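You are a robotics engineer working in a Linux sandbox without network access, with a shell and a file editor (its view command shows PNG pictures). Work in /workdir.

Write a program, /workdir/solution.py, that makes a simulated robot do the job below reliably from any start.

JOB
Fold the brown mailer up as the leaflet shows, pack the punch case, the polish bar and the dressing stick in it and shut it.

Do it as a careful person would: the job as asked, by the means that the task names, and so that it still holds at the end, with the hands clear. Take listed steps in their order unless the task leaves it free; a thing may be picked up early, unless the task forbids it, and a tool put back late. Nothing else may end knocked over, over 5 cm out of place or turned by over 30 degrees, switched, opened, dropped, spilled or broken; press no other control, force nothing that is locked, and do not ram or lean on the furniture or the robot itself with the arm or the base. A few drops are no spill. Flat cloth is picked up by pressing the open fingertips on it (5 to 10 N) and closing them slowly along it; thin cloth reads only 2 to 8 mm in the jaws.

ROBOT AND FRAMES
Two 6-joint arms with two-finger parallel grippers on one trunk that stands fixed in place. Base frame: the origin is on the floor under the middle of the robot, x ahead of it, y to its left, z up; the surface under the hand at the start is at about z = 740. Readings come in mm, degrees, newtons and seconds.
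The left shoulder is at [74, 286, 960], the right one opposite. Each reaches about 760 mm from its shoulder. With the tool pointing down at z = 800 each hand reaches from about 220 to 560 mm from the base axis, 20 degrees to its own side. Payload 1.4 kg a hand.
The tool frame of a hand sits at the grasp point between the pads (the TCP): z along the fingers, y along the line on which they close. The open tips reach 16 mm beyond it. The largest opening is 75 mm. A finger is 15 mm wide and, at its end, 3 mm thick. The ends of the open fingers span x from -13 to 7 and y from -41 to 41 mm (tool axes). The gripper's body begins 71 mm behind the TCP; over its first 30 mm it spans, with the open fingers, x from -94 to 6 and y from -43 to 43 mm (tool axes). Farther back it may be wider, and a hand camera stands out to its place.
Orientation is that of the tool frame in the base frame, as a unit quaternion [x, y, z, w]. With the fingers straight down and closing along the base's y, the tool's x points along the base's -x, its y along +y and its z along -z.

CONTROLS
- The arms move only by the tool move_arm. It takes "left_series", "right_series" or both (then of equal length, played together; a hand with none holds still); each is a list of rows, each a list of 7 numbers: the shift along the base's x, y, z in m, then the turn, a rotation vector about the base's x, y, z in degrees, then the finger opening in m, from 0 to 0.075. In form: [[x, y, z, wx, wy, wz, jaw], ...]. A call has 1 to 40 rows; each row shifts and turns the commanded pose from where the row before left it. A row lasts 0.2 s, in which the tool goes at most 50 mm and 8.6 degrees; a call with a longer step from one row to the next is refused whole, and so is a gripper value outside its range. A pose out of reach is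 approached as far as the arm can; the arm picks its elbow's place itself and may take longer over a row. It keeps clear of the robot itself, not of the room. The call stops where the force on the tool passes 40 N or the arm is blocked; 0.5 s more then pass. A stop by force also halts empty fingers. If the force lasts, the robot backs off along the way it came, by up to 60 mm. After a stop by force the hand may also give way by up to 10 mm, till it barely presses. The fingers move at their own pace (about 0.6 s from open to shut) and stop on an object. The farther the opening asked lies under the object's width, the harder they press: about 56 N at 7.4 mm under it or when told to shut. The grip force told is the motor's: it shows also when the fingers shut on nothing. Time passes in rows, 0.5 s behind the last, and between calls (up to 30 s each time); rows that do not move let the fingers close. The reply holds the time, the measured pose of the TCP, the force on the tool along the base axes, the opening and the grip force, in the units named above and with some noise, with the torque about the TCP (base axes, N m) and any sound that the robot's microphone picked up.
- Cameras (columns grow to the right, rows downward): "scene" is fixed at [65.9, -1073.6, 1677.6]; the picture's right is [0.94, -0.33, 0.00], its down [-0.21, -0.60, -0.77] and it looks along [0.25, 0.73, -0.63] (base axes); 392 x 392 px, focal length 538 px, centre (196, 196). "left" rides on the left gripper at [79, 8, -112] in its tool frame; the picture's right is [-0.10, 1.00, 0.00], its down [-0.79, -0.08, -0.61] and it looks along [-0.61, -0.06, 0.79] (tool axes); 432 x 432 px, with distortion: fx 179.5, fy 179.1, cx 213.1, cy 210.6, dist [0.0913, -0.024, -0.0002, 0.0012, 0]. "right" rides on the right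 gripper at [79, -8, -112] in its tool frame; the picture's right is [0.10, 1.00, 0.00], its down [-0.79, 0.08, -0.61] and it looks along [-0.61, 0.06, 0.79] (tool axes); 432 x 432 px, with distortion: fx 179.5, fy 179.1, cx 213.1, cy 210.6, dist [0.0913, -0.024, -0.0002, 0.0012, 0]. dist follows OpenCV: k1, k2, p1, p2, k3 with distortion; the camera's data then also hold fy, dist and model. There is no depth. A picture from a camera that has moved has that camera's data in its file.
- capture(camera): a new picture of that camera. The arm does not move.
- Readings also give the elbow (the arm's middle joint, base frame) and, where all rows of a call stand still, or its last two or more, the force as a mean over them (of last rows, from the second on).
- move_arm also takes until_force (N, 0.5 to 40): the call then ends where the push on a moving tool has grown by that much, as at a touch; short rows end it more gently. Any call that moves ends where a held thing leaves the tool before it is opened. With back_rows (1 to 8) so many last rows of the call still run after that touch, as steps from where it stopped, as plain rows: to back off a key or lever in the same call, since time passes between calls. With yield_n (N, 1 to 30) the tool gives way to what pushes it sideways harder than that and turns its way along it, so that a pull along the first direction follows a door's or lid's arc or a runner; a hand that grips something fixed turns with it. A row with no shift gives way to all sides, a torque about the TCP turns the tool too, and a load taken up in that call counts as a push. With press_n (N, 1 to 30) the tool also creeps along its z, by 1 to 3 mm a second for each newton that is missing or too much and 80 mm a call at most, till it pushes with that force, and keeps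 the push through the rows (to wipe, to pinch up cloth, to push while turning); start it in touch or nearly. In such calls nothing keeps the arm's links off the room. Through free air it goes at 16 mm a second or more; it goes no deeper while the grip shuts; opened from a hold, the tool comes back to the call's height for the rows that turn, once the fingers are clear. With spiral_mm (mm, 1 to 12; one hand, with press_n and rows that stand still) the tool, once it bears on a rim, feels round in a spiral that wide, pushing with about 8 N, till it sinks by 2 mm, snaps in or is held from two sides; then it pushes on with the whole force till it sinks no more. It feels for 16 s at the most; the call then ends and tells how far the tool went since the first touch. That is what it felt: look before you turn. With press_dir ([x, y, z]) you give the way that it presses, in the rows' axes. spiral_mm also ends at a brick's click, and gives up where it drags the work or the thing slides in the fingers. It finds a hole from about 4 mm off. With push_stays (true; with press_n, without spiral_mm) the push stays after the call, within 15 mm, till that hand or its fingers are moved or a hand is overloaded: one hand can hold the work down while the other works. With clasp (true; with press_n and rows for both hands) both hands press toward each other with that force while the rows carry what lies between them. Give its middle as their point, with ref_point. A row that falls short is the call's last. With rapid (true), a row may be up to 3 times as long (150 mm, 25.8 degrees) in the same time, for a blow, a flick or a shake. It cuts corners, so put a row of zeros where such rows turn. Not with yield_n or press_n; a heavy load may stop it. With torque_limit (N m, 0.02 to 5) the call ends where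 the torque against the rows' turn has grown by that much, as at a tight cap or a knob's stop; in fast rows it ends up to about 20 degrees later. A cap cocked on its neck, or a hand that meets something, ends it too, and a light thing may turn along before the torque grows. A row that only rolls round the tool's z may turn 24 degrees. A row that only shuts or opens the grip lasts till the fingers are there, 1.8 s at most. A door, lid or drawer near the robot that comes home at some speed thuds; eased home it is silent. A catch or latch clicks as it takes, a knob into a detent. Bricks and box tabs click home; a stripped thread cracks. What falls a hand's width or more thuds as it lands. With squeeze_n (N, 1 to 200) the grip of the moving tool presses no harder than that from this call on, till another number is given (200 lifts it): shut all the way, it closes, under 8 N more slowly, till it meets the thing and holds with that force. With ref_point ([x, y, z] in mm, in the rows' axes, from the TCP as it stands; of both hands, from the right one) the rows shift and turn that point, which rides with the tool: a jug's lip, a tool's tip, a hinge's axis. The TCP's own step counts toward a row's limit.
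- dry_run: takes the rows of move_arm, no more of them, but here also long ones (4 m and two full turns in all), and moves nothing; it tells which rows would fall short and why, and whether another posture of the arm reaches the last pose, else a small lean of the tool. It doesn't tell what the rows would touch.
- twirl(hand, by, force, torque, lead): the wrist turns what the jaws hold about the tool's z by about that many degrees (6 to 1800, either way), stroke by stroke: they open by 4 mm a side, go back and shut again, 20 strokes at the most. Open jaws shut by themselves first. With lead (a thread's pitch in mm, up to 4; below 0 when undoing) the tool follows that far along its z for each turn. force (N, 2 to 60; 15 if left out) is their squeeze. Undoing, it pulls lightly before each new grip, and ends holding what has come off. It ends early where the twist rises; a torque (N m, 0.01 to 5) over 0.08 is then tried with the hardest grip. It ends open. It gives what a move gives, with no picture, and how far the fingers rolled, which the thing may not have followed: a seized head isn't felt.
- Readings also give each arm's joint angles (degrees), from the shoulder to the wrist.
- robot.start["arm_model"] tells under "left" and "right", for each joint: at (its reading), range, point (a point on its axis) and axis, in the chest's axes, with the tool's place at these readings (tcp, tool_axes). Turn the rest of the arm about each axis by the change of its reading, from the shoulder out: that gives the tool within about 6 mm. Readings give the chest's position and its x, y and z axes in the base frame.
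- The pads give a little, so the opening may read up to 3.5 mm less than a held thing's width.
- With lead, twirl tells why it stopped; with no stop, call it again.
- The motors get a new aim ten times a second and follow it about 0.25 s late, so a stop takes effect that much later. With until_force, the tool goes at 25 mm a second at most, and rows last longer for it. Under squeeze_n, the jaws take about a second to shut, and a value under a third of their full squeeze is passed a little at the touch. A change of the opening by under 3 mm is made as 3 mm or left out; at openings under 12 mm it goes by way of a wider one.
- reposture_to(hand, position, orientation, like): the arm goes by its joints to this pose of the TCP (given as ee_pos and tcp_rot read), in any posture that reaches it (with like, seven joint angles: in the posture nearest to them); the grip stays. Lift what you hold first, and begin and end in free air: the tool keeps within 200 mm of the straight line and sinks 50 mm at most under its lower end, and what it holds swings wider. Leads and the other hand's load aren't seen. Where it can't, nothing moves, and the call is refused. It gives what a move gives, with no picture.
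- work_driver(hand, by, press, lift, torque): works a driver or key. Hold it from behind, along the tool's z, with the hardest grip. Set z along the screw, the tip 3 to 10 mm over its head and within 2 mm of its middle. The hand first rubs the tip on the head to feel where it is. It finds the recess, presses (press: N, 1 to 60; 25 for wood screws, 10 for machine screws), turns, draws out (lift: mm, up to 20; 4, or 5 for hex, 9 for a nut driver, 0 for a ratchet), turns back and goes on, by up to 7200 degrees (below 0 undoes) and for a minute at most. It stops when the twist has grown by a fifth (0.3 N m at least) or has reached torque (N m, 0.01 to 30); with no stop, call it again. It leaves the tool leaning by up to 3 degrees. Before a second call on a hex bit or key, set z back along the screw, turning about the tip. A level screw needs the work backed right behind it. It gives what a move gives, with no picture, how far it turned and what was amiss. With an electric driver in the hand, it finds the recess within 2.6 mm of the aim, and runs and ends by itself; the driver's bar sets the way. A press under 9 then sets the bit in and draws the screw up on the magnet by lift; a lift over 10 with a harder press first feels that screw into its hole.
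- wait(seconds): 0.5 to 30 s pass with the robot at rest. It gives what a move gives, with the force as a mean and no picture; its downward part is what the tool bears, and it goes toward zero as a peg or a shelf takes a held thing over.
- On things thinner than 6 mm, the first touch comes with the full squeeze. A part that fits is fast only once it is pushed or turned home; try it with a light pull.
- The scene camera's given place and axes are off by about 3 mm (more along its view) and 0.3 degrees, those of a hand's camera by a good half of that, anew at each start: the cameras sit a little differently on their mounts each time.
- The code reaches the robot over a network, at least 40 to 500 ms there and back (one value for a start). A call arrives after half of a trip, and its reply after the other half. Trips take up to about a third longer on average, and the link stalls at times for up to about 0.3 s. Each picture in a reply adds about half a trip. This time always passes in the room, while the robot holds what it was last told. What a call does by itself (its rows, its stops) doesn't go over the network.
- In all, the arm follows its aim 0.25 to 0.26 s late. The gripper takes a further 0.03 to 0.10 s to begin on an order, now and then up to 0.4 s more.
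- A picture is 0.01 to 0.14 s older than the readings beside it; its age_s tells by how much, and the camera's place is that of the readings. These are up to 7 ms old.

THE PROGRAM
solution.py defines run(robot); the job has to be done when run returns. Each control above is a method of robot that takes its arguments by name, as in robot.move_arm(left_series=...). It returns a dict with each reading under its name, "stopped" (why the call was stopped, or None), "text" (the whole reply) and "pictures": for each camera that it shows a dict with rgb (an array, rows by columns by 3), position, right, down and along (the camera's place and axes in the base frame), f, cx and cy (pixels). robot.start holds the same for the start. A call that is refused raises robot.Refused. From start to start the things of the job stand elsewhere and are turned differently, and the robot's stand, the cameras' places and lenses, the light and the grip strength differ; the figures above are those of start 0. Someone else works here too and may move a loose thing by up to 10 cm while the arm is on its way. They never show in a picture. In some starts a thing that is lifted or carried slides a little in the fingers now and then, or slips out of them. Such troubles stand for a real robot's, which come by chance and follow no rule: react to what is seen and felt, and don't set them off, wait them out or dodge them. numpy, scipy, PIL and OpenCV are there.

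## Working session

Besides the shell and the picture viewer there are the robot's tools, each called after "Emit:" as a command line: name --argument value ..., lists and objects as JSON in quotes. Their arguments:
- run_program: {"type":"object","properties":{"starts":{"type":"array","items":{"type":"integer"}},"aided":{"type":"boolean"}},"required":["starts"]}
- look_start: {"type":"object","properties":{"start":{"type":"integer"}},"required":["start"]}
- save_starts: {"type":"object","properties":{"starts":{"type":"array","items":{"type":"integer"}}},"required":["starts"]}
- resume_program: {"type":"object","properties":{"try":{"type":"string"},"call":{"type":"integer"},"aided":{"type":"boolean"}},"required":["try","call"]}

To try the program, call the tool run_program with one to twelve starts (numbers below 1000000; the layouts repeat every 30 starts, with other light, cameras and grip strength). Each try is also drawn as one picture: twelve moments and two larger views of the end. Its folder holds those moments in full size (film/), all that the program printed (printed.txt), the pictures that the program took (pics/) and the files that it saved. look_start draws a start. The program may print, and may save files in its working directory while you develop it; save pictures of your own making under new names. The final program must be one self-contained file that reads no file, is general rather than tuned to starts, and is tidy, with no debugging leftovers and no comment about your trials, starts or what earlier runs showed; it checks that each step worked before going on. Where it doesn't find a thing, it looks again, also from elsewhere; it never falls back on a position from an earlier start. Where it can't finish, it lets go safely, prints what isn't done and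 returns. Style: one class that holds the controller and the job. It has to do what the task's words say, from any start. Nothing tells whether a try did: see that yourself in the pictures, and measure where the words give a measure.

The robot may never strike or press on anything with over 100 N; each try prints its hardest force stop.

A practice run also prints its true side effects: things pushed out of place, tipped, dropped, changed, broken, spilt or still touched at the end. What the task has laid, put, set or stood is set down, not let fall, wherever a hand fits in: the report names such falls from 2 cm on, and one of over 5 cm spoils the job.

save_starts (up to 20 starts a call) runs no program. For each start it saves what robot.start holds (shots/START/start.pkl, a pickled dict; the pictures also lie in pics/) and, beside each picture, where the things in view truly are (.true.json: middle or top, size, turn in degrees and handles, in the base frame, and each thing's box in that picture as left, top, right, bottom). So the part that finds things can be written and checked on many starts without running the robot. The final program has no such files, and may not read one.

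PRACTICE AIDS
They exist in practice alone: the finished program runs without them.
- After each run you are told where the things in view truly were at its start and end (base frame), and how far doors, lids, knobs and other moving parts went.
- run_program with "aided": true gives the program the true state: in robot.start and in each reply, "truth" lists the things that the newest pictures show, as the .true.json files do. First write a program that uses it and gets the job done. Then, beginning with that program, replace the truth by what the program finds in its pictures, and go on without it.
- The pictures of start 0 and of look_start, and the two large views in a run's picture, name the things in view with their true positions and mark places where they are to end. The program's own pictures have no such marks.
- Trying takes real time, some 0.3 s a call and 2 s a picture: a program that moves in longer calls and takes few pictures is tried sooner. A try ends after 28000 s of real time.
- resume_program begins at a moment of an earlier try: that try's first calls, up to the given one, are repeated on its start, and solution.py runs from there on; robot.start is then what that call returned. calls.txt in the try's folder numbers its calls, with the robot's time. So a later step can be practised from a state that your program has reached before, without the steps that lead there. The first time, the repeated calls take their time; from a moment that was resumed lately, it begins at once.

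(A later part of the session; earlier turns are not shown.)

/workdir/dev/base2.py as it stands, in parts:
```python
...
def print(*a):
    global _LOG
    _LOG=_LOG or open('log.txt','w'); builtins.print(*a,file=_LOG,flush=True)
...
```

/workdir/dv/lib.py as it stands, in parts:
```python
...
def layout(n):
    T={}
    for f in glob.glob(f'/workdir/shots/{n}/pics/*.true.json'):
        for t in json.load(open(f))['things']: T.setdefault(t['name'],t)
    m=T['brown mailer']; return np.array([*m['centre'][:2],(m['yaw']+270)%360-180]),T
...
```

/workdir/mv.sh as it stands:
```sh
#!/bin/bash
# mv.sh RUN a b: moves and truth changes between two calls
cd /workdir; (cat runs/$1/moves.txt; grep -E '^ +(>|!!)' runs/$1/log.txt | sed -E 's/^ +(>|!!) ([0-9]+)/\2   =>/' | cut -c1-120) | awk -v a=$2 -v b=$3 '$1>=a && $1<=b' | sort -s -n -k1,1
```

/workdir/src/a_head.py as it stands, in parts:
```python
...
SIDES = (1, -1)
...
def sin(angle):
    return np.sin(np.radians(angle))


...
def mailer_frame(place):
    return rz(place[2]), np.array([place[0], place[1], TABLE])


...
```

```bash
cd /workdir && grep -h "robot's body" runs/125_start81/log.txt | cut -c1-500 | head -4; grep -l "robot's body" runs/12[0-5]*/log.txt; grep -c "out of reach" runs/12[35]*/log.txt; sed -n 1,40p runs/125_start81/log.txt | cut -c1-200
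```

```text
   !! 121 ["left hand out of reach, approached as far as the arm can: row 6 (row 6: the arm would meet the robot's body; s"]
   !! 122 ["left hand out of reach, approached as far as the arm can: row 1 (row 1: the arm would meet the robot's body; s"]
   !! 138 ["left hand out of reach, approached as far as the arm can: row 1 (row 1: the arm would meet the robot's body; s"]
   !! 154 ["left hand out of reach, approached as far as the arm can: row 1 (row 1: the arm would meet the robot's body; s"]
runs/125_start81/log.txt
runs/123_start66/log.txt:0
runs/123_start68/log.txt:0
runs/123_start69/log.txt:0
runs/123_start70/log.txt:0
runs/123_start72/log.txt:0
runs/123_start74/log.txt:0
runs/123_start75/log.txt:0
runs/123_start76/log.txt:0
runs/123_start79/log.txt:0
runs/123_start90/log.txt:0
runs/125_start67/log.txt:0
runs/125_start71/log.txt:0
runs/125_start73/log.txt:0
runs/125_start77/log.txt:0
runs/125_start78/log.txt:0
runs/125_start80/log.txt:0
runs/125_start81/log.txt:6
runs/125_start82/log.txt:0
runs/125_start83/log.txt:0
runs/125_start84/log.txt:1
   > 0 m=[263 -93  17]
cal True [259.3 -88.7  17.8] [263. -93.  17.]
   pack punch [396.5 259.3 134.6] true [405. 252. 748. -47.   0.]
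   pack polis [ 244.1 -360.3   89.4] true [ 245. -363.  748.   89.    0.]
   pack dress [ 533.2 -252.1  152. ] true [ 537. -259.  748.  -29.    0.]
== 47 t=70 move the punch case aside
   pack hover punch True [-2.1 -2.1 -1.9] [ -1.9  -1.1 178.9]
   pack punch [514.8 318.7 136. ] true [525. 312. 748. -45.   0.]
   look [258.7 -88.8  17.7] off truth [-0.6 -0.1 -0.1] at [259 -89  18]  
== 70 t=105 move the dressing stick aside
   pack hover dress True [1.  0.5 0. ] [ -1.4  -0.8 180.2]
   pack dress [ 537.4 -290.8  152. ] true [ 541. -299.  748.  -29.    0.]
   look [258.7 -88.7  17.7] off truth [-0.6 -0.1 -0.1] at [259 -89  18]  
== 97 t=146 move the polish bar aside
   pack polis [ 264.3 -423.3   87.3] true [ 265. -427.  748.   87.    0.]
   look [258.8 -88.7  17.7] off truth [-0.5 -0.  -0.1] at [259 -89  18]  
== 118 t=177 take the blank to where I crease the front wall
   !! 121 ["left hand out of reach, approached as far as the arm can: row 6 (row 6: the arm would meet the robot's body; s"]
   !! 122 ["left hand out of reach, approached as far as the arm can: row 1 (row 1: the arm would meet the robot's body; s"]
   look [260.  -91.7  17.8] off truth [-1.4 -0.  -0.1] at [260 -92  18]  
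== 134 t=202 take the blank to where I crease the front wall
   !! 138 ["left hand out of reach, approached as far as the arm can: row 1 (row 1: the arm would meet the robot's body; s"]
   > 139 m=[266 -99  17]
   look [261.2 -94.6  17.8] off truth [-1.2 -0.  -0. ] at [261 -95  18]  
== 150 t=227 take the blank to where I crease the front wall
   !! 154 ["left hand out of reach, approached as far as the arm can: row 1 (row 1: the arm would meet the robot's body; s"]
   look [261.5 -95.3  17.8] off truth [-0.9 -0.6 -0. ] at [262 -95  18]  
== 166 t=253 take the blank to where I crease the front wall
   !! 170 ["left hand out of reach, approached as far as the arm can: row 1 (row 1: the arm would meet the robot's body; s"]
   look [263.1 -95.1  18.1] off truth [-1.3 -0.5 -0.7] at [263 -95  18]  
== 182 t=279 take the blank to where I crease the front wall
   !! 186 ["left hand out of reach, approached as far as the arm can: row 1 (row 1: the arm would meet the robot's body; s"]
   look [264.  -96.   18.2] off truth [-1.4 -0.4 -0.6] at [264 -96  18]  
== 198 t=305 take the blank to where I crease the front wall
DONE {'move the punch case aside': 1, 'move the dressing stick aside': 1, 'move the polish bar aside': 1, 'take the blank to where I crease the front wall': 5}
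```

View /workdir/runs/125_start81/film.png

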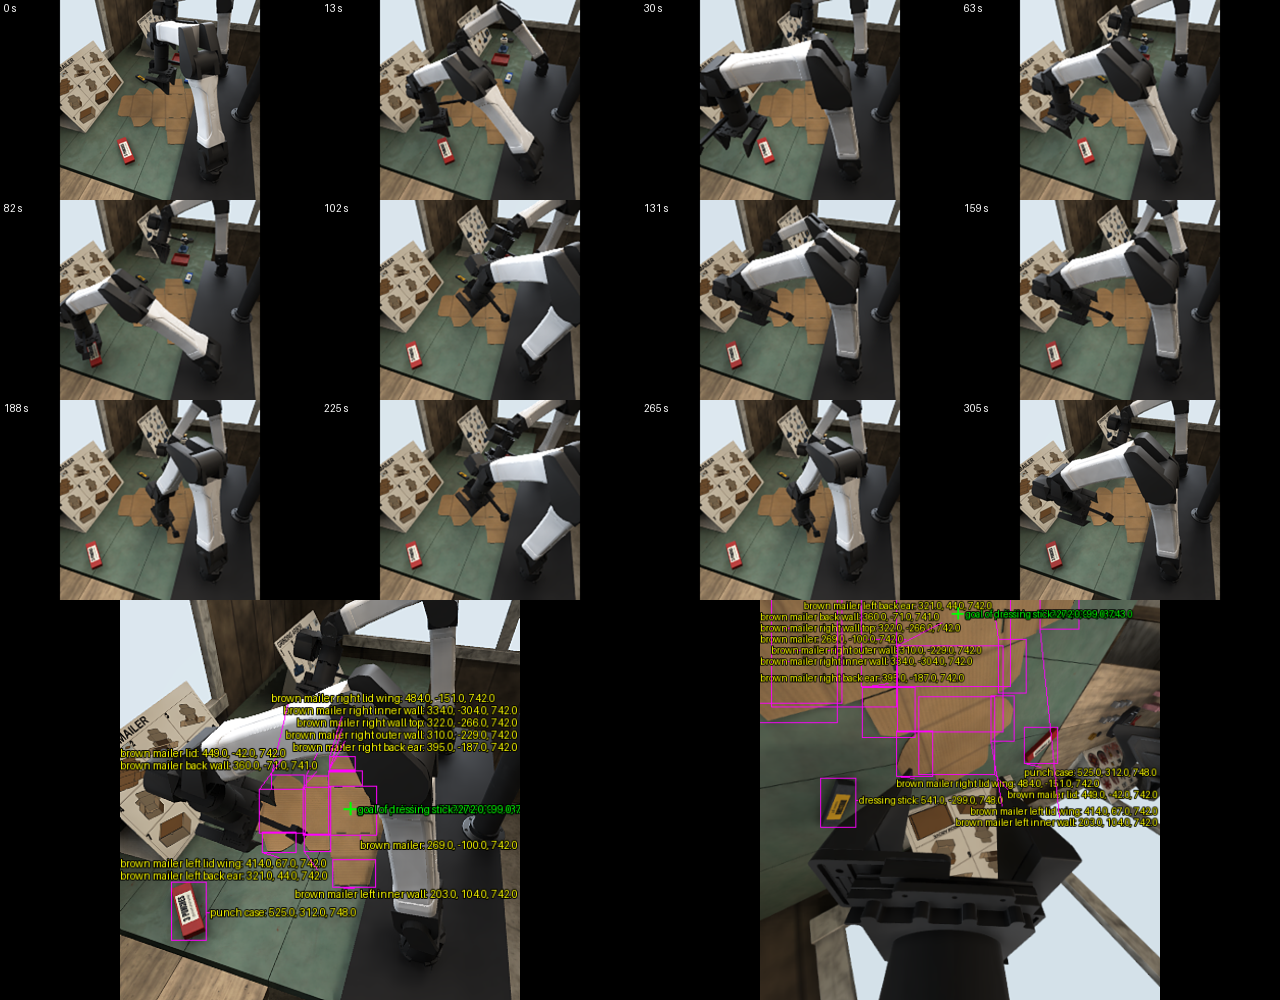

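```bash
cd /workdir && grep -B1 -A1 "out of reach" runs/125_start84/log.txt | cut -c1-250; cat dv/mock.py | head -120; ls shots | head -50 | tr '\n' ' '
```

```text
   > 416 back=89
   !! 417 ["right hand out of reach, approached as far as the arm can: row 1 (row 1: the arm can't take that pose from thi"]
   look [389.7   1.5  -1.2] off truth [-0.1 -0.   0.8] at [390   1  -1] lbaea=96(90) lto=83(90) lin=105(89) 
# usage: mock.py layout [lead]  -- offline run of the job with a perfect robot: joint room and clearances
exec(open('/workdir/dv/lib.py').read())
import traceback
class Robot:
    Refused=KeyError
    def __init__(s,n): s.start=start_of(n); s.r=dict(s.start,stopped=None,text='click',left_gripper_force=10,right_gripper_force=10); s.n=0; s.rows=0
    def move_arm(s,**k):
        s.n+=1
        for side,h in HAND.items():
            p=np.array(s.r[h+'_ee_pos']); R=Rotation.from_quat(s.r[h+'_tcp_rot'])
            assert len(k.get(h+'_series',[]))<=40
            for row in k.get(h+'_series',[]):
                assert norm(row[:3])<0.05 and norm(row[3:6])<8.6
                p=p+np.array(row[:3])*1000; R=Rotation.from_rotvec(row[3:6],degrees=True)*R; s.r[h+'_gripper_width']=row[6]*1000
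                note(f'{h[0]} joint',joint_room(side,Pose(p,R.as_matrix()))+1)
            s.r[h+'_ee_pos']=list(p); s.r[h+'_tcp_rot']=list(R.as_quat())
        s.rows+=max(len(k.get(h+'_series',[])) for h in HAND.values()); return dict(s.r)
NOTES={}
def note(k,v):
    if v<6:
        w=[f for f in traceback.extract_stack() if f.filename=='/tmp/all.py' and f.name not in ('work','<lambda>','play','move','travel','grip','both')]
        key='/'.join(f'{f.name}:{f.lineno}' for f in w[-2:]); d=NOTES.setdefault(key,{}); d[k]=min(d.get(k,9),round(v))
class Mock(Packer):
    free=False
    def settle(s,side): pass
    def look(s,*a): s.shots_from(LOOKOUTS)
    def sees_pack(s,name,side,pose): s.travel(side,pose,other=[s.lookout(-side)],hold=2); return True
    def shoot(s,side): pass
    def sees_inside(s,*a): return True
    def holds(s,*a): return True
    def opening(s,side): return 65
    def travel(s,*a,**k): s.free=True; super().travel(*a,**k); s.free=False
    def play(s,steps,squeeze=None):
        N=max(map(len,steps.values())); F=panel_frames(s.place,s.angles)
        for i in sorted({*range(0,N,2),N-1}):
            C={h:cloud(h,steps[h][min(i,len(steps[h])-1)] if h in steps else s.aim[h]) for h in SIDES}
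            for h in steps:
                for k,P in C[h].items():
                    if k=='finger' and not s.free: continue
                    note(f'{HAND[h][0]} {k}/table',P[:,2].min()-TABLE); note(f'{HAND[h][0]} {k}/robot',body_gap(P)+25)
                    for n in PANELS: note(f'{HAND[h][0]} {k}/{short(n)}',pdist(P,n,F))
                    Q=P[(abs(P[:,1])<230)&(P[:,2]<1000)]
                    if len(Q): note(f'{HAND[h][0]} {k}/leaflet',s.end-(Q[:,0]-0.4*(Q[:,2]-TABLE)).max())
            note('hands',hands_gap(C)-12)
        super().play(steps,squeeze)
    def get_ready(s):
        n=int(sys.argv[1]); s.place,T=layout(n); s.packs={k:np.array([*T[k]['centre'][:2],T[k]['yaw']]) for k in PACKS}
        edge=int(sys.argv[3]) if len(sys.argv)>3 else 180; s.end=end=edge+520; s.floor=(CELLS[...,0]>edge)&(CELLS[...,0]<end)&(abs(CELLS[...,1])<480)
        s.lead=side=int(sys.argv[2]); s.withdraw()
        for k in PACKS: s.look_for(k)
        s.stations={"front":np.array([max(min(385,end-346+1.25*np.interp(end,(630,690),(38,22))),edge+135),40*side,-np.interp(end,(630,690),(38,22))*side]),"back":np.array([max(min(355,end-322),edge+70),45*side,-4*side]),"sides":np.array([390,0,0])}
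    def press_tabs(s,side,jaw):
        s.angles.update({(k,side):90 for k in ('outer','top','inner','front ear','back ear')},front=88,back=88); super().press_tabs(side,jaw)
r=Robot(int(sys.argv[1])); m=Mock(r); m.work()
for k,v in NOTES.items(): print(k,' '.join(f'{a}={b}' for a,b in v.items()))
print(dict(m.tries),r.n,r.rows)
0 1 10 11 12 13 14 15 16 17 18 19 2 20 21 22 23 24 25 26 27 28 29 3 4 5 6 7 8 9 
```

```bash
cd /workdir && sed -n 250,489p src/e_fold.py
```

```text
        """Takes a standing wall by its ear, or by the side wall round it."""
        self.travel(side, drawn_back(self.ear_grip(side, wall, self.angles[wall], 40), 60))
        self.move(side, self.ear_grip(side, wall, self.angles[wall]), speed=20)
        self.grip(side, 0, 12, 4)

    def set_wall(self, side, wall, angle):
        """Turns a wall that is held by its ear, and holds the mailer down by it.

        The grip is firmed in two steps, as the gripper may leave out a single small one.
        """
        self.move(side, self.ear_grip(side, wall, angle, None, 4), rows=5, hold=1, squeeze=12)
        for squeeze in (30, 200):
            self.grip(side, 0, squeeze, 2)

    def leave_ear(self, side):
        self.grip(side, 40, hold=3)
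        self.move(side, drawn_back(self.aim[side], 60))

    def stand_wall(self, side, wall):
        self.take_ear(side, wall)
        self.set_wall(side, wall, 94)
        self.angles[wall] = 82
        self.leave_ear(side)

    def on_side(self, side, outer, top, inner, radius, x=-4):
        """A point on the face of the inner wall that lay on the table, and that face's inward normal."""
        angles = {("outer", side): outer, ("top", side): top, ("inner", side): inner}
        point, axes = self.on_panel(("inner", side), angles, (x, (178.2 + radius) * side), 0)
        return point, axes[:, 2]

    def inner_finger(self, side, point, tilt, jaw, force=ZERO, lean=33):
        turn = rz(side * 15 * min(1, tilt / 30) * (lean - 10) / 23) @ ry(-lean) @ rx(-side * tilt)
        return self.at(point, turn, jaw, (4 * (lean > 12), -side * jaw / 2, 16), force)

    def astride(self, side, top, inner, radius):
        """One finger behind the standing outer wall, the other on the inner wall."""
        point, inward = self.on_side(side, 88, top, inner, radius)
        wide = 101 - side * point[1]
        high = np.clip(point[2] - 35, 0, np.sqrt(max(75 ** 2 - wide ** 2, 0)))
        push = 2 * (inward[2] - side * inward[1])
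        return self.inner_finger(side, point, bearing(wide, high), np.hypot(wide, high), push * UP)

    def lift_side(self, side):
        """Gets the fingertips under a side wall's edge, raises it and opens the jaws over its top.

        The back wall leans open till then, or the foot of its ear would jam the side wall.  The fingertips
        drift toward the lid as the hand leans away from it, or they would drag the mailer round.
        """
        def pose(stage, radius, lean=33, clear=4, jaw=0):
            point, inward = self.on_side(side, *stage, radius, np.interp(lean, (10, 33), (-13, 3)))
            return self.inner_finger(side, point - clear * inward, 50, jaw, inward, lean)

        stages = [(3, 2, 18), (15, 5, 20), (30, 7, 22), (45, 8, 22), (65, 8, 22), (80, 8, 22)]
        self.move(side, self.inner_finger(side, (-13, 262 * side, 7), 50, 0, lean=10), speed=20)
        self.move(side, self.inner_finger(side, (-13, 235 * side, 6), 50, 0, lean=10), speed=8)
        self.move(side, *map(pose, stages, np.linspace(52, 44, 6), np.linspace(10, 33, 6)), speed=12)
        self.angles.update({("outer", side): 88, ("top", side): 30, ("inner", side): 30})
        if not self.locked:
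            self.set_wall(-side, "back", 94)
        self.move(side, pose(stages[-1], 44, clear=2, jaw=75), hold=2)
        tipping = [(30, 25, 44), (55, 28, 46), (75, 30, 48), (90, 35, 51)]
        self.move(side, *[self.astride(side, *stage) for stage in tipping], rows=3, squeeze=200)

    def push_side(self, side):
        """Raises a side wall that was rolled before and has sprung open."""
        def pose(outer):
            tilt = min(115 - outer, 72)
            point = self.on_panel(("outer", side), {("outer", side): outer}, (-4, 153 * side), 0)[0]
            return self.inner_finger(side, point + 75 * rx(-side * tilt) @ (0, -side, 0), tilt, 75)

        start = self.angles["outer", side] - 14
        self.move(side, drawn_back(pose(start), 50))
        self.move(side, *map(pose, [start, *sweep(start, 88, 10)]), speed=12, squeeze=200)

    def roll_side(self, side):
        """Raises a side wall, rolls its inner half in over the ears and presses the tabs home."""
        sprung = self.angles["outer", side] > 30 and self.angles["top", side] + self.angles["inner", side] > 70
        self.travel(side, self.inner_finger(side, (-13, 270 * side, 60 + 60 * sprung), 50, 75 * sprung, lean=10))
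        self.take_ear(-side, "back")
        self.set_wall(-side, "back", 87 if self.locked else 94 if sprung else 78)
        clicks, self.angles["back"] = self.clicks, 86
        (self.push_side if sprung else self.lift_side)(side)
        self.angles.update({(part, side): angle for part, angle in LOCKED.items()}, front=87, back=87)
        closing = [(95, 48, 54), (95, 60, 56), (95, 72, 58), (92, 84, 58), (90, 90, 58)]
        self.move(side, *[self.astride(side, *stage) for stage in closing], rows=3)
        for jaw in (9.7, 9.2, 10.2):
            self.grip(side, 0)
            if self.opening(side) > 5:
                self.press_tabs(side, jaw)
            if self.clicks > clicks:
                self.clicked.append(side)
                self.grip(side, 30, hold=2)
                break
        else:
            opening = [(90, 90, 58), (60, 100, 50), (55, 70, 46), (45, 50, 44)]
            self.move(side, *[self.astride(side, *stage) for stage in opening], rows=3, squeeze=200)
            self.grip(side, 75, hold=1)
            self.angles.update({("outer", side): 48, ("top", side): 48, ("inner", side): 59})
        self.move(side, drawn_back(self.aim[side], 100), speed=20)
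        self.leave_ear(-side)

    def crease_side(self, side):
        """Tips the inner half of a side wall up far enough for the fingertips to get under it."""
        self.travel(side, self.at((-42, 215 * side, 120), ry(-8), 75))
        pose, _ = self.pinch(side, (-42, 178.2 * side), -90 * side, 71.1, 39, 8)
        self.move(side, pose(3, 38, 75), hold=2, squeeze=200)
        self.move(side, pose(16, 27), pose(50, 0))
        self.angles["inner", side] = 13

    def tab_press(self, side, height, jaw=None, palm=0):
        """The jaws astride a double wall, the palm bearing on its top."""
        turn = ry(-34)
        moment = np.cross(turn @ DOWN @ (7, 0, -87), -palm * UP) / 1000
        return self.at((10, 95 * side, height), turn, jaw, TIP, -palm * UP, moment)

    def press_tabs(self, side, jaw):
        """Presses a double wall down.  The jaws have to guide its halves without holding them fast."""
        for _ in range(3):
            self.move(side, self.tab_press(side, 17, 14), hold=2)
            self.move(side, self.tab_press(side, 13, jaw, 3), rows=3, hold=1)
            if self.opening(side) < 11.5 and self.grip_force(side) < 25:
                break
        for palm in (10, 16, 21, 25):
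            self.move(side, self.tab_press(side, max(7, self.tip(side)[2] - 4), None, palm), rows=3, hold=1)
            if self.reading[HAND[side] + "_force"][2] > 28:
                break
        self.move(side, self.tab_press(side, 12, None, 2), rows=3)

    def seat_side(self, side):
        """Presses the wall that was locked first fully home, now that the ends stand square."""
        above = drawn_back(self.tab_press(side, 17, 40), 100)
        self.travel(side, above)
        self.move(side, self.tab_press(side, 22), speed=20, squeeze=200)
        self.settle(side)
        self.press_tabs(side, 9.7)
        self.grip(side, 30, hold=2)
        self.move(side, above, speed=20)

    # ------------------------------------------------------------------------------------ shutting

    def tuck_grip(self, side, bend=0.0, jaw=None, out=0, moment=0.0):
        point = np.array([287 + out * cos(55), side * (62 + out * sin(55))])
        return self.face_grip(side, "tuck", {"tuck": bend}, point, 55 * side, jaw, moment=np.array([0, -moment, 0]))

    def take_tuck(self, side):
        bend = self.angles["tuck"]
        self.travel(side, self.tuck_grip(side, bend, 40, 70))
        self.move(side, self.tuck_grip(side, bend, None, 15))
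        self.settle(side)
        self.move(side, self.tuck_grip(side, bend), speed=10)
        self.grip(side, 0, hold=4)
        if self.opening(side) < 1:
            raise RuntimeError("the tuck flap is not in the jaws")

    def leave_tuck(self, side):
        self.grip(side, 30, hold=2)
        self.move(side, self.tuck_grip(side, self.angles["tuck"], None, 70))

    def fold_wing(self, side):
        """Pushes a wing of the lid far in while the other hand holds the lid by its tuck flap."""
        name, top = ("wing", side), 160
        start = self.angles[name] - 16

        def pose(angle, force=0.0):
            turn = ry(-np.interp(angle, (-15, 30, 90, 162), (-8, 3, 18, 42))) @ rx(-45 * side) @ rz(65 * side)
            return self.poke(name, {name: angle}, (198, 137.3 * side), turn, force)

        def push(angle):
            return 0.05 * (0.4 * max(angle, 0) + 8) * (angle > -5)

        self.take_tuck(-side)
        self.travel(side, drawn_back(pose(start), 60))
        self.move(side, pose(start), speed=20)
        self.move(side, *[pose(angle, push(angle)) for angle in [*sweep(start, 130, 8), *sweep(130, top, 3)]], hold=2)
        self.move(side, *[pose(angle, push(top) * max(0, angle - 88) / (top - 88)) for angle in sweep(top, 75, 12.5)],
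                  drawn_back(pose(75), 60))
        self.angles[name] = 95
        self.leave_tuck(-side)

    def hold_wall(self, side):
        """Holds the box by the top of a side wall, clear of the lid's way."""
        way = unit(np.array([0, 0.6 * side, 1]))
        return self.hold_down(side, np.array([-10, 96 * side, 77]), rx(-45 * side), 12, way, TIP)

    def bend_tuck(self):
        side = -1
        release = self.hold_wall(-side)
        self.take_tuck(side)
        self.move(side, *[self.tuck_grip(side, bend, moment=0.22 * min(1, bend / 14))
                          for bend in sweep(self.angles["tuck"], 80, 9)], hold=1)
        self.move(side, *[self.tuck_grip(side, bend, moment=tuck_moment(bend)) for bend in (70, 55, 42)])
        self.angles["tuck"] = 41
        self.leave_tuck(side)
        self.move(-side, *release)

    def shut_lid(self):
        """Takes lid and tuck flap in the fork of the jaws, leads the flap in and presses the lid down."""
        side, on_lid, on_tuck = -1, 42, 48
        hinge = np.array([59, -25, HALF]) + 72.7 * ry(-self.angles["back"])[:, 0]

        def way(angle):
            return np.array([-sin(angle), 0, cos(angle)])

        def touches(lid, tuck):
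            fold = hinge + 115 * way(lid)
            return (fold - on_lid * way(lid) + HALF * way(lid - 90),
                    fold + on_tuck * way(lid + tuck) + HALF * way(lid + tuck - 90))

        def by_tuck(lid, tuck, lean, clear=0):
            across = 1000 * tuck_moment(tuck) / on_tuck
            along = (1000 * lid_moment(lid) - across * (on_tuck + 115 * cos(tuck))) / (115 * sin(tuck))
            point = touches(lid, tuck)[1] + (clear + 0.1 * max(0, 20 - lid)) * way(lid + tuck - 90)
            return self.at(point, ry(-lean) @ rx(max(0, 20 - 0.7 * lid)) @ rz(90), 75, (-1, 37.5, 16),
                           across * way(lid + tuck + 90) + along * way(lid + tuck))

        def by_both(lid, tuck, narrower):
            back, front = touches(lid, tuck)
            middle, span = (back + front) / 2, back - front
            out = unit(middle - hinge)
            force = np.cross(out, (0, 1, 0)) * 1000 * lid_moment(lid) / norm(middle - hinge) - 4 * out
            return self.at(middle, ry(-bearing(span[0], span[2])) @ rz(90), norm(span) - narrower, TIP, force)

        def by_lid(lid, lean, force, jaw=75, clear=0):
            return self.at(touches(lid, 90)[0] + clear * way(lid - 90), ry(-lean) @ rz(90), jaw,
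                           (-1, -jaw / 2, 16), force * way(lid + 90))

        release = self.hold_wall(-side)
        self.travel(side, self.at((-20, -140, 260), ry(-20) @ rx(25) @ rz(50), 75), by_tuck(0, 40, 18, 30))
        self.move(side, by_tuck(0, 40, 18, 2), speed=10)
        self.move(side, by_tuck(7, 50, 15), by_tuck(14, 59, 10), by_tuck(26, 64, 2), by_tuck(33, 74, -4), rows=3)
        self.angles.update(lid=40, tuck=100)
        self.move(side, by_both(36, 85, 0), by_both(40, 100, 2), by_both(44, 114, 6), rows=3, hold=2, squeeze=10)
        self.angles.update(lid=60, tuck=110)
        self.move(side, by_both(52, 114, 6), by_both(58, 114, 6), by_both(63, 114, 6), rows=3)
        self.move(side, by_lid(66, 20, 3, 58), by_lid(72, 4, 4, 60), rows=3, squeeze=200)
        self.angles.update(lid=90, tuck=90)
        self.move(side, by_lid(80, -2, 5, 60), by_lid(88, -6, 7, 60), by_lid(90, -6, 12, 60), rows=3, hold=2)
        self.move(side, by_lid(90, -6, 0, 60), by_lid(90, -6, 0, 60, 70), rows=3)
        self.move(-side, *release)
```

```bash
cd /workdir && cat src/f_pack.py; cat dv/dev.py dv/r2.py v/j.py | head -170
```

```text
    # ------------------------------------------------------------------------------------- packing

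    def needed_floor(self):
        """The cells that the mailer and the hands at work on it will sweep."""
        stops, outlines = [self.place, *self.stations.values()], []
        if len(self.locked) < 2:
            outlines.append(np.array([(-60, -315), (-60, 315), (75, 315), (75, -315)]) + stops[-1][:2])
        if self.angles["back"] < WALL_UP:
            middle = [name for name in PANELS if name == "base" or name[0] in ("outer", "top", "inner")]
            for start, end, names in zip(stops, stops[1:], (PANELS, PANELS, middle)):
                for share in np.linspace(0, 1, 8):
                    outlines += footprint(start + share * (end - start), names)
        return on_map(outlines, 10) | (abs(CELLS[..., 1] - stops[-1][1]) < 170)

    def spot_for(self, name, packs):
        """The nearest place in easy reach and out of the way that a pack can be moved to, and how dear that is."""
        here, side = packs[name], self.side_of(name)
        others = [pack_outline(PACKS[other], place) for other, place in packs.items() if other != name]
        mailer = footprint(self.place, ["base"] if self.locked else PANELS)
        reach, needed = norm((CELLS - arm_foot(side))[..., :2]), np.float32(self.needed_floor())
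        inside = cv2.erode(np.uint8(self.floor), np.ones((7, 7))) & ~on_map(others, 22)
        askew = (here[2] - bearing(*(here[:2] - arm_foot(side)[:2])) + 90) % 180 - 90
        found = [(1e5, here)]
        for turn in (0, -30, 30, -60, 60) if self.can_grip(name) else (0,):
            outline = pack_outline(PACKS[name], np.array([*CELLS[15, 15, :2], here[2] + turn]))
            shape = np.uint8(on_map([outline])[:31, :31])
            free = (cv2.erode(inside, shape) > 0) & (reach > 245) & (reach < 480) & (CELLS[..., 1] * side > 225)
            if free.any() and abs(askew + turn) < 95:
                spots = CELLS[free][:, :2]
                passable = cv2.erode(np.float32(self.floor & ~on_map(others + mailer)), shape)
                ways = here[:2] + np.linspace(0, 1, 30)[:, None] * (spots[:, None] - here[:2])
                blocked = 1 - sample(passable, (ways - CELLS[0, 0, :2])[..., ::-1] / CELL).mean(1)
                costs = norm(spots - here[:2]) * (1 + 10 * blocked) + 2 * abs(turn)
                costs += 200 * np.sqrt(abs(cv2.filter2D(needed, -1, np.float32(shape))[free]))
                found.append((costs.min(), np.r_[spots[costs.argmin()], here[2] + turn]))
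        return min(found, key=lambda spot: spot[0])[::-1]

    def pack_in_the_way(self):
        """The step that moves the first of the packs aside; None when the mailer has room."""
        plans = []
        for order in permutations(self.packs):
            packs, total = dict(self.packs), 0
            for name in order:
                packs[name], cost = self.spot_for(name, packs)
                total += cost
            plans.append((total, packs, order))
        _, spots, order = min(plans, key=lambda plan: plan[0])
        for name in order:
            if norm(spots[name] - self.packs[name]) > 16 and self.tries[f"move the {name} aside"] < 5:
                return f"move the {name} aside", lambda: self.shift_pack(name, spots[name])
        return None

    def can_grip(self, name):
        """Whether the hand can stand upright over a pack."""
        return 235 < norm(self.packs[name][:2] - arm_foot(self.side_of(name))[:2]) < 490

    def shift_pack(self, name, spot):
        (self.carry_pack if self.can_grip(name) else self.drag_pack)(name, spot)
        self.look_for(name)

    def drag_pack(self, name, spot):
        """Slides a pack over the table with a fingertip on it, a little behind its middle lest it tip."""
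        side, way, top = self.side_of(name), unit(spot[:2] - self.packs[name][:2]), PACKS[name][2]
        start, end = self.packs[name][:2] - 4 * way, spot[:2] - 4 * way

        def pose(point, height, press=0.0, pull=0.0):
            turn = self.leaning_toward(side, point)
            corner = np.clip(-1 + 100 * turn[2, 0], -9, 7)
            return hand_pose((*point, TABLE + height), turn, 0, (corner, 0, 16), np.r_[pull * way, -press])

        self.travel(side, drawn_back(pose(start, top), 70))
        self.move(side, pose(start, top + 10))
        self.settle(side)
        self.move(side, pose(start, top), pose(start, top - 3, 5), pose(start, top - 3, 5, 2), rows=3)
        for share in sweep(0, 1, 50 / norm(end - start)):
            point = start + share * (end - start)
            self.move(side, pose(point, top - 3, 5, 2), speed=12)
            if self.pose(side).tcp[2] < self.aim[side].tcp[2] - 7:
                break
        self.move(side, pose(point, top), pose(point, top + 15), drawn_back(pose(point, top), 70))
        self.packs[name] = np.r_[point, spot[2]]

    def carry_pack(self, name, spot):
        """Lifts a pack just clear of the others and sets it down at a spot."""
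        side, here = self.side_of(name), self.packs[name]
        pose = self.grip_pack(name, bearing(*((here + spot)[:2] / 2 - arm_foot(side)[:2])), 6)
        if pose:
            self.move(side, pose(self.packs[name], 30), pose(spot, 30), speed=20, hold=1)
            if self.holds(side, name):
                self.settle(side)
                self.move(side, pose(spot, 5), speed=8, hold=2)
                self.grip(side, PACKS[name][1] + 16)
                self.packs[name] = spot
            self.move(side, pose(spot, 25), pose(spot, 80), speed=25)

    def grip_pack(self, name, along, low):
        """Grips a pack across its width, the hand turned least from along and its tips low over the table.

        Returns the pose as a function of place and height; None if the pack has gone or is not held.
        """
        side, seen, wide = self.side_of(name), self.packs[name], PACKS[name][1] + 26
        along += (seen[2] - along + 90) % 180 - 90

        def pose(place, height, jaw=None):
            out = np.r_[place[:2] - arm_foot(side)[:2], 0]
            nearer = unit(out) * np.interp(norm(out), (400, 495), (0, 0.8)) * max(0, height - 25)
            turn = rz(along + (place[2] - along + 90) % 180 - 90)
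            return hand_pose(np.r_[place[:2], TABLE + height] - nearer, turn, jaw, ON_PACK)

        if not self.sees_pack(name, side, pose(seen, 80, wide)) or norm((self.packs[name] - seen)[:2]) > 20:
            return None
        here = self.packs[name]
        self.move(side, pose(here, 25))
        self.settle(side)
        self.move(side, pose(here, low), speed=12, hold=1)
        self.grip(side, 0, 20, 5)
        if self.holds(side, name):
            return pose
        self.grip(side, wide)
        self.move(side, pose(here, 25), pose(here, 80), speed=25)
        return None

    def holds(self, side, name):
        return 12 < self.opening(side) < PACKS[name][1] + 4

    def pack(self, name):
        """Lays a pack in the box, on those before it, where the hand has room beside the lid."""
        self.look_for(name)
        spot = self.spot_for(name, self.packs)[0]
        if norm(spot - self.packs[name]) > 16:
            self.shift_pack(name, spot)
        side, width, lean = self.side_of(name), PACKS[name][1], 13
        level = 2 * HALF + sum(PACKS[other][2] for other in self.packed)

        def pose(above, jaw=None):
            turn = ry(-lean) @ rz(-90 * side)
            return drawn_back(self.at((12, 0, level + 3 + width / 2 * sin(lean)), turn, jaw, ON_PACK), above)

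        way_in = [self.at((-30, 280 * side, 130), ry(-lean) @ rz(-50 * side), None, ON_PACK),
                  self.at((-50, 160 * side, 120), ry(-lean) @ rz(-70 * side), None, ON_PACK), pose(115 - level)]
        here = self.packs[name]
        over = self.grip_pack(name, bearing(*(here[:2] - arm_foot(side)[:2])) - 12 * side, 3)
        if not over:
            return
        self.move(side, over(self.packs[name], 18), over(here, 110), speed=25, hold=1)
        if not self.holds(side, name):
            return
        self.travel(side, *way_in)
        laid = self.holds(side, name)
        if laid:
            self.move(side, pose(12), speed=25)
            self.settle(side)
            self.move(side, pose(-1), speed=5, hold=2)
            laid = self.holds(side, name)
            self.grip(side, width + 10, hold=4)
            self.move(side, pose(110 - level), speed=25, hold=1)
        if laid or self.sees_inside(side, name, level):
            self.packed.append(name)
            del self.packs[name]
        self.travel(side, self.at((-40, 160 * side, 140), ry(-lean) @ rz(-60 * side)))


import pickle, builtins, time, traceback, sys
np.set_printoptions(precision=1, suppress=True, linewidth=200)
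_LOG = []
def log(*a):
    _LOG or _LOG.append(open('log.txt', 'w')); builtins.print(*a, file=_LOG[0], flush=True)
def short(n): return n if isinstance(n, str) else 'lr'[n[1] < 0] + ''.join(w[:2] for w in n[0].split())
def crease_of(name):
    side = 1 if 'left' in name else -1 if 'right' in name else 0
    for key in ('front ear', 'back ear', 'wing', 'outer', 'top', 'inner', 'tuck', 'lid', 'front', 'back'):
        if key in name: return (key, side) if side else key
def read_truth(things):
    T = {t['name']: t for t in things}; m = T.get('brown mailer')
    place = m and np.array([*m['centre'][:2], (m['yaw'] + 270) % 360 - 180])
    angles = {crease_of(n): t['now'] for n, t in T.items() if 'now' in t and 'mailer' in n}
    packs = {n: np.array([*t['centre'], t['yaw'], t['tilt']]) for n, t in T.items() if n in PACKS}
    return place, angles, packs, m and m['tilt']
class Spy:
    def __init__(s, robot): s.r = robot; s.start = robot.start; s.Refused = robot.Refused; s.n = 0; s.place = None; s.angles = dict(FLAT); s.packs = {}; s.told = dict(FLAT); s.toldplace = np.zeros(3); s.t = 0; s.take(s.start)
    def take(s, r):
        s.t = r.get('time', s.t)
        if 'truth' not in r: return
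        place, angles, packs, tilt = read_truth(r['truth']); s.angles.update(angles); s.packs.update(packs); s.tilt = tilt
        if place is not None: s.place = place
        ch = [f'{short(k)}={v:.0f}' for k, v in s.angles.items() if abs(v - s.told[k]) > 2.5]
        s.told.update({k: v for k, v in s.angles.items() if abs(v - s.told[k]) > 2.5})
        if s.place is not None and abs((s.place - s.toldplace) * [1, 1, 2]).max() > 3: s.toldplace = s.place; ch.append(f'm={s.place.astype(int)}')
        if tilt and tilt > 3: ch.append(f'tilt={tilt}')
        if ch: log(f'   > {s.n}', *ch)
    def __getattr__(s, name):
        def call(**k):
            r = getattr(s.r, name)(**k); s.n += 1; s.take(r)
            extra = [l[:110] for l in r['text'].split('\n') if l and not l.startswith(('stops so far', 'left_', 'right_', 'chest', 'time', 'left joints', 'right joints'))]
            if name != 'capture' and extra: log(f'   !! {s.n}', extra)
            return r
        return call
class Dev(Packer):
    def __init__(s, robot):
        s.record = []; s.lag = []; s.scenes = []; s.looks = []; s.gauge = None; s.states = {}; s.moves = open('moves.txt', 'w'); super().__init__(Spy(robot))
    def shoot(s, side):
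        shot = super().shoot(side); r = s.robot
        s.record.append(dict(n=r.n, side=side, q=shot[1], mount=shot[3:], meta={k: v for k, v in shot[2].items() if k != 'rgb'}, png=cv2.imencode('.png', shot[2]['rgb'])[1], truth=(r.place, dict(r.angles), dict(r.packs)), belief=(s.place.copy(), dict(s.angles)), error=s.error, jaw=s.opening(side), where=[f.name for f in traceback.extract_stack()[-7:-1]]))
        return shot
    def travel(s, side, *a, **k):
        super().travel(side, *a, **k)
        if k.get('hold'): s.lag += [(h, s.joints_to(h, s.aim[h]), s.joints(h), s.trend[h].copy()) for h in (SIDES if k.get('other') else [side])]
    EXTRA = [(440, 150, 1010, 14, 12, 0, 75), (360, 230, 930, 10, 22, -75, 75), (290, 130, 900, 25, 15, -20, 75)]
    def calibrate(s, shots):
        ok = super().calibrate(shots); s.gauge = s.robot.place is not None and (s.place.copy(), s.robot.place.copy()); log('cal', ok, s.place, s.robot.place); return ok
    def mapped(s, p):
        a, b = s.gauge; d = a[2] - b[2]; return np.r_[rz(d)[:2, :2] @ (p[:2] - b[:2]) + a[:2], p[2] + d]
    STOP, LIMIT, SNAP, SNAPCAM = (), 9, (), ()
    KEEP = 'error aim sent trend trim clicks place angles packs packed clicked locked lead stations floor tries gauge'.split()
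    def snapshot(s):
        d = {k: getattr(s, k) for k in s.KEEP}; d['aim'] = {h: tuple(p) for h, p in s.aim.items()}; r = s.robot
        s.states[r.n] = pickle.dumps((d, (r.n, r.place, r.angles, r.packs)))
    def restore(s, blob):
        import base64, zlib
        d, (r) = pickle.loads(zlib.decompress(base64.b64decode(blob))); s.__dict__.update(d); s.aim = {h: Pose(*p) for h, p in s.aim.items()}
        s.robot.n, s.robot.place, s.robot.angles, s.robot.packs = r; s.get_ready = lambda: None
    def play(s, steps, squeeze=None):
        st = [f for f in traceback.extract_stack()[:-1] if f.name not in ('move', 'travel', 'play', 'work', '<lambda>', 'both', 'run')]
        try: super().play(steps, squeeze)
        finally:
            back = rz(-s.place[2]); out = []
            for h in steps:
                p, a = s.pose(h), steps[h][-1]; tip = lambda p: back @ (p.tcp + p.axes @ TIP - mailer_frame(s.place)[1])
                out.append(f"{HAND[h][0]} at{tip(a).round().astype(int)} e{tip(p) - tip(a)} r{(back @ rot_vector(p.axes @ a.axes.T)).round().astype(int)} F{(back @ s.reading[HAND[h] + '_force']).round().astype(int)} j{s.opening(h):.1f}/{s.reading[HAND[h] + '_gripper_force']:.0f}")
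            s.moves.write(re.sub(r'\[ ', '[', re.sub(' +', ' ', f"{s.robot.n} {st[-1].name}:{st[-1].lineno} " + ' '.join(out))) + '\n'); s.moves.flush()
        if st[-1].name in s.SNAP:
            for h in s.SNAPCAM or steps: s.shoot(h) if h else s.scene()
    def next_step(s):
        s.snapshot(); st = super().next_step(); log(f'== {s.robot.n} t={s.robot.t:.0f}', st and st[0])
        return None if st and (any(w in st[0] for w in s.STOP) or s.tries[st[0]] >= s.LIMIT) else st
    def look_for(s, name):
        super().look_for(name); t = s.robot.packs.get(name); log('   pack', name[:5], s.packs[name], 'true', t)
    def sees_pack(s, name, side, pose):
        was = s.packs[name]; ok = super().sees_pack(name, side, pose); t = s.robot.packs.get(name)
        if traceback.extract_stack()[-2].name == 'grip_pack': log('   pack hover', name[:5], ok, s.packs[name] - was, t is not None and s.gauge and s.packs[name] - s.mapped(t[[0, 1, 3]]))
        return ok
    def scene(s):
        p = s.robot.capture(camera='scene')['pictures']['scene']
        s.scenes.append(dict(n=s.robot.n, meta={k: v for k, v in p.items() if k != 'rgb'}, png=cv2.imencode('.png', p['rgb'])[1]))
    def look(s, before, troubled=False):
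        first = len(s.record); was = s.place; t = time.process_time()
        try: super().look(before, troubled)
        finally:
            r = s.robot; aided = r.place is not None; truth = s.mapped(r.place) if aided and s.gauge else s.place
            if aided: off = ' '.join(f'{short(n)}={v:.0f}({r.angles[n]:.0f})' for n, v in s.angles.items() if abs(v - r.angles[n]) > (2.5 if n in ('front', 'back') else 5) and n[1] not in s.locked)
            else: off = ' '.join(f'{short(n)}={v:.0f}' for n, v in s.angles.items() if abs(v - before[n]) > 2.5)
            log('   look', s.place, 'off truth', s.place - truth, 'at', s.place.round().astype(int), off, f'again{len(s.record) - first}' * (len(s.record) - first > 6))
            s.looks.append(dict(first=first, count=len(s.record) - first, place=s.place, truth=truth, locked=list(s.locked), packed=list(s.packed), before=before, angles=dict(s.angles), cpu=time.process_time() - t)); s.save()
    def save(s): pickle.dump(dict(record=s.record, lag=s.lag, error=s.error, scenes=s.scenes, looks=s.looks, gauge=s.gauge, floor=s.floor, stations=s.stations, lead=s.lead, states=s.states), open('rec.pkl', 'wb'))
def run(robot):
    d = Dev(robot)
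    try:
        if 'STATE' in globals(): d.restore(STATE)
        else: d.scene()
        job(d); log('DONE', dict(d.tries))
    except Exception: log(traceback.format_exc()[-300:]); d.let_go()
    finally: d.save()
def job(d): d.work()
def job(d): d.LIMIT=5; d.work()
```

```bash
cd /workdir && cat > v/near.py <<'E'
exec(open('/workdir/dv/lib.py').read())
for n in range(30):
    p,T=layout(n)
    o=[]
    for s in SIDES:
        near=p[0]-s*210*sin(p[2]); x=np.clip(270-near,-15,45); f,og=mailer_frame(p); t=og+f@(x,210*s,0); o.append(f'{near:.0f}->{t[:2].round()}')
    print(n,p.round(),*o)
E
python3 v/near.py; cat dv/lib.py | head -60; ./mv.sh 125_start84 410 420
```

```text
0 [332.  -8.  21.] 257->[269. 193.] 407->[ 393. -209.]
1 [345. 160. -12.] 389->[374. 369.] 301->[287. -42.]
2 [352. -17. -26.] 444->[431. 178.] 260->[ 269. -210.]
3 [311. -48.  21.] 236->[268. 160.] 386->[ 372. -249.]
4 [308. -28. -21.] 383->[369. 173.] 233->[ 268. -237.]
5 [363. -21.  -8.] 392->[377. 189.] 334->[ 319. -227.]
6 [295. -35.  -8.] 324->[309. 175.] 266->[ 270. -244.]
7 [411. -13.  28.] 312->[299. 165.] 510->[ 496. -205.]
8 [284.  53.  14.] 233->[269. 266.] 335->[ 320. -154.]
9 [335.  39.  18.] 270->[270. 239.] 400->[ 386. -165.]
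10 [312. -49.  11.] 272->[270. 157.] 352->[ 337. -258.]
11 [298.  42. -21.] 373->[359. 243.] 223->[ 265. -170.]
12 [291.  63.  -4.] 306->[291. 274.] 276->[ 270. -146.]
13 [325.  58.  27.] 230->[266. 263.] 420->[ 407. -136.]
14 [306.  80. -14.] 357->[342. 287.] 255->[ 270. -127.]
15 [276.  70.  -1.] 280->[270. 280.] 272->[ 270. -140.]
16 [328. -41.   1.] 324->[309. 169.] 332->[ 317. -251.]
17 [416.   8.   7.] 390->[376. 215.] 442->[ 427. -202.]
18 [293.  83. -14.] 344->[329. 290.] 242->[ 269. -127.]
19 [307.  64. -16.] 365->[350. 270.] 249->[ 269. -144.]
20 [ 243. -102.    4.] 228->[270. 110.] 258->[ 270. -311.]
21 [263. -93.  17.] 202->[245. 121.] 324->[ 310. -298.]
22 [303. -13. -31.] 411->[398. 175.] 195->[ 233. -216.]
23 [328.  20.  14.] 277->[270. 222.] 379->[ 364. -187.]
24 [322.   2.   4.] 307->[292. 210.] 337->[ 322. -209.]
25 [303. -76.  15.] 249->[269. 132.] 357->[ 343. -283.]
26 [368.  44.  27.] 273->[270. 230.] 463->[ 450. -150.]
27 [372.  45.   1.] 368->[353. 255.] 376->[ 361. -165.]
28 [327. -48.  -8.] 356->[341. 162.] 298->[ 283. -254.]
29 [402.  20. -11.] 442->[427. 229.] 362->[ 347. -183.]
import pickle,sys,time,json,glob,os
SRC=''.join(open(f).read()+'\n' for f in sorted(glob.glob('/workdir/src/*.py')))
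open('/tmp/all.py','w').write(SRC)
exec(compile(SRC,'/tmp/all.py','exec'))
np.set_printoptions(precision=1,suppress=True,linewidth=200)
from scipy.spatial import cKDTree
def box(x,y,z,d=6):
    g=[np.linspace(a,b,max(2,int(abs(b-a)/d)+1)) for a,b in (x,y,z)]; P=np.stack(np.meshgrid(*g,indexing='ij'),-1); m=np.ones(P.shape[:3],bool); m[1:-1,1:-1,1:-1]=0; return P[m]
import functools
@functools.lru_cache(None)
def hand_parts(j,s):
    parts={}; f=[]
    for z in np.arange(16,-61,-3.):
        x0=np.interp(z,[-60,-55,-42,16],[-72,-70,-55,-9]); t=np.interp(z,[-60,0,16],[21,5,3])
        for x in np.linspace(x0,6.5,int((6.5-x0)/4)+2):
            for sg in (1,-1): f+=[(x,sg*j/2,z),(x,sg*(j/2+t),z)]
    parts['finger']=np.array(f); w=max(43,j/2+22)
    parts['rack']=np.r_[box((-94,-70),(-w,w),(-71,-60)),box((-94,6),(-43,43),(-88,-71))]
    a=np.radians(np.arange(0,360,15)); parts['cyl']=np.array([(-44+28*np.cos(b),28*np.sin(b),z) for b in a for z in np.arange(-200,-88,8.)])
    parts['cam']=np.r_[box((66,92),(8*s-13,8*s+13),(-133,-107)),box((-16,70),(8*s-5,8*s+5),(-125,-115))]
    return parts
def wrist_cloud(s,q):
    pts,ax,tcp,R=arm_chain(s,q); out=[]; a=np.radians(np.arange(0,360,30))
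    def tube(p0,p1,r):
        d=unit(p1-p0); u=unit(np.cross(d,[0.3,0.5,0.8])); v=np.cross(d,u); t=np.linspace(0,1,int(norm(p1-p0)/10)+2)
        return ((p0+(p1-p0)*t[:,None])[:,None]+r*(np.cos(a)[:,None]*u+np.sin(a)[:,None]*v)).reshape(-1,3)
    W=pts[4]
    return np.vstack([tube(W+(pts[3]-W)*0.4,W+(pts[3]-W)*1.4,32),tube(pts[3],pts[2],30),tube(W,W+85*ax[4]*s,30)])
def cloud(s,pose):
    parts={k:v@pose.axes.T+pose.tcp for k,v in hand_parts(int(pose.jaw or 0),s).items()}
    parts['arm']=wrist_cloud(s,joints_for(s,pose.tcp,pose.axes)); return parts
def pdist(P,name,frames):
    R,t=frames.turns[NUMBER[name]],frames.shifts[NUMBER[name]]; L=(P-t)@R; a=PANELS[name].outline
    L=L[(abs(L[:,2])<25)&(L[:,:2]>a.min(0)-25).all(1)&(L[:,:2]<a.max(0)+25).all(1)]
    if not len(L): return 99
    b=np.roll(a,-1,0); e=b-a
    w=L[:,None,:2]-a; u=np.clip((w*e).sum(-1)/(e*e).sum(-1),0,1); de=np.linalg.norm(w-u[...,None]*e,axis=-1).min(1)
    cr=((a[:,1]>L[:,None,1])!=(b[:,1]>L[:,None,1]))&(L[:,None,0]<a[:,0]+(L[:,None,1]-a[:,1])*e[:,0]/np.where(e[:,1]==0,1e-9,e[:,1]))
    return np.hypot(np.where(cr.sum(1)%2==1,0,de),np.maximum(abs(L[:,2]-1.5)-1.5,0)).min()
def body_gap(P):
    B=P[(abs(P[:,1])<260)&(P[:,2]<900)]
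    return B[:,0].min()-180 if len(B) else 99
def hands_gap(C): return cKDTree(np.vstack(list(C[1].values()))).query(np.vstack(list(C[-1].values())))[0].min()
def short(n): return n if isinstance(n,str) else 'lr'[n[1]<0]+'.'+n[0].replace(' ','_')
def layout(n):
    T={}
    for f in glob.glob(f'/workdir/shots/{n}/pics/*.true.json'):
        for t in json.load(open(f))['things']: T.setdefault(t['name'],t)
    m=T['brown mailer']; return np.array([*m['centre'][:2],(m['yaw']+270)%360-180]),T
def start_of(n): return pickle.load(open(f'/workdir/shots/{n}/start.pkl','rb'))
FLAT=dict.fromkeys(CREASES,0.0)
def load(run):
    R=pickle.load(open(glob.glob(f'/workdir/runs/{run}*/rec.pkl')[0],'rb'))
    for r in R['record']: r['picture']=dict(r['meta'],rgb=cv2.imdecode(r['png'],1)); r['shot']=old_shot(r,R) if 'mount' not in r else Shot(r['side'],r['q'],r['picture'],*r['mount'])
    return R
class Stub:
    def __init__(s,n=27): s.start=start_of(n)
def camera_axes(p): return np.column_stack([p['right'],p['down'],p['along']])
def old_shot(r,R):
    s,q,p=r['side'],r['q'],r['picture']; tcp,ax=tool_at(s,q); L=min((l for l in R['lag'] if l[0]==s),key=lambda l:abs(l[2]-q).max())
410 press_tabs:1271 l at[10 95 10] e[0. -1. 2.] r[0 0 0] F[-1 -1 12] j9.3/3
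411 press_tabs:1271 l at[10 95 8] e[-0.8 -1. 2.3] r[0 0 0] F[0 -1 17] j9.3/3
411   => lto=84 lin=96
412 press_tabs:1271 l at[10 95 7] e[-1.5 -0.8 1.9] r[0 0 0] F[-2 0 25] j9.6/3
412   => lto=91 lin=90
413 press_tabs:1271 l at[10 95 7] e[-4.9 1.5 -1.5] r[1 1 0] F[-1 -1 27] j9.3/3
414 press_tabs:1274 l at[10 95 12] e[1.2 -0.7 0.7] r[0 0 0] F[1 -1 2] j9.6/3
415 grip:790 l at[10 95 12] e[0.4 -0.1 0.4] r[0 0 0] F[-2 1 1] j30.3/0
416 roll_side:1246 l at[-46 95 95] e[1.2 1.6 -0.6] r[0 0 0] F[3 -1 -1] j30.6/0
416   => back=89
417 grip:790 r at[27 -96 44] e[1.4 -2.5 -0.7] r[0 0 -1] F[0 -1 -1] j39.6/0
417   => ["right hand out of reach, approached as far as the arm can: row 1 (row 1: the arm can't take that pose from th
418 leave_ear:1164 r at[-10 -96 91] e[-0.7 -2.1 -1.9] r[1 -3 -1] F[4 4 -1] j39.6/0
419 both_to:809 l at[-20 187 190] e[0.2 -0.5 -1.4] r[0 0 0] F[-2 0 0] j74.7/0 r at[-16 -193 190] e[-1.3 1.1 -1.2] r[1 -2 -3] F[0 0 -1] j74.7/0
420 both_to:809 l at[-30 227 190] e[0. 0.6 -0.1] r[0 0 0] F[3 0 1] j74.7/0 r at[-25 -233 190] e[-1.4 -0.2 0.2] r[2 0 -1] F[2 0 1] j74.7/0
```

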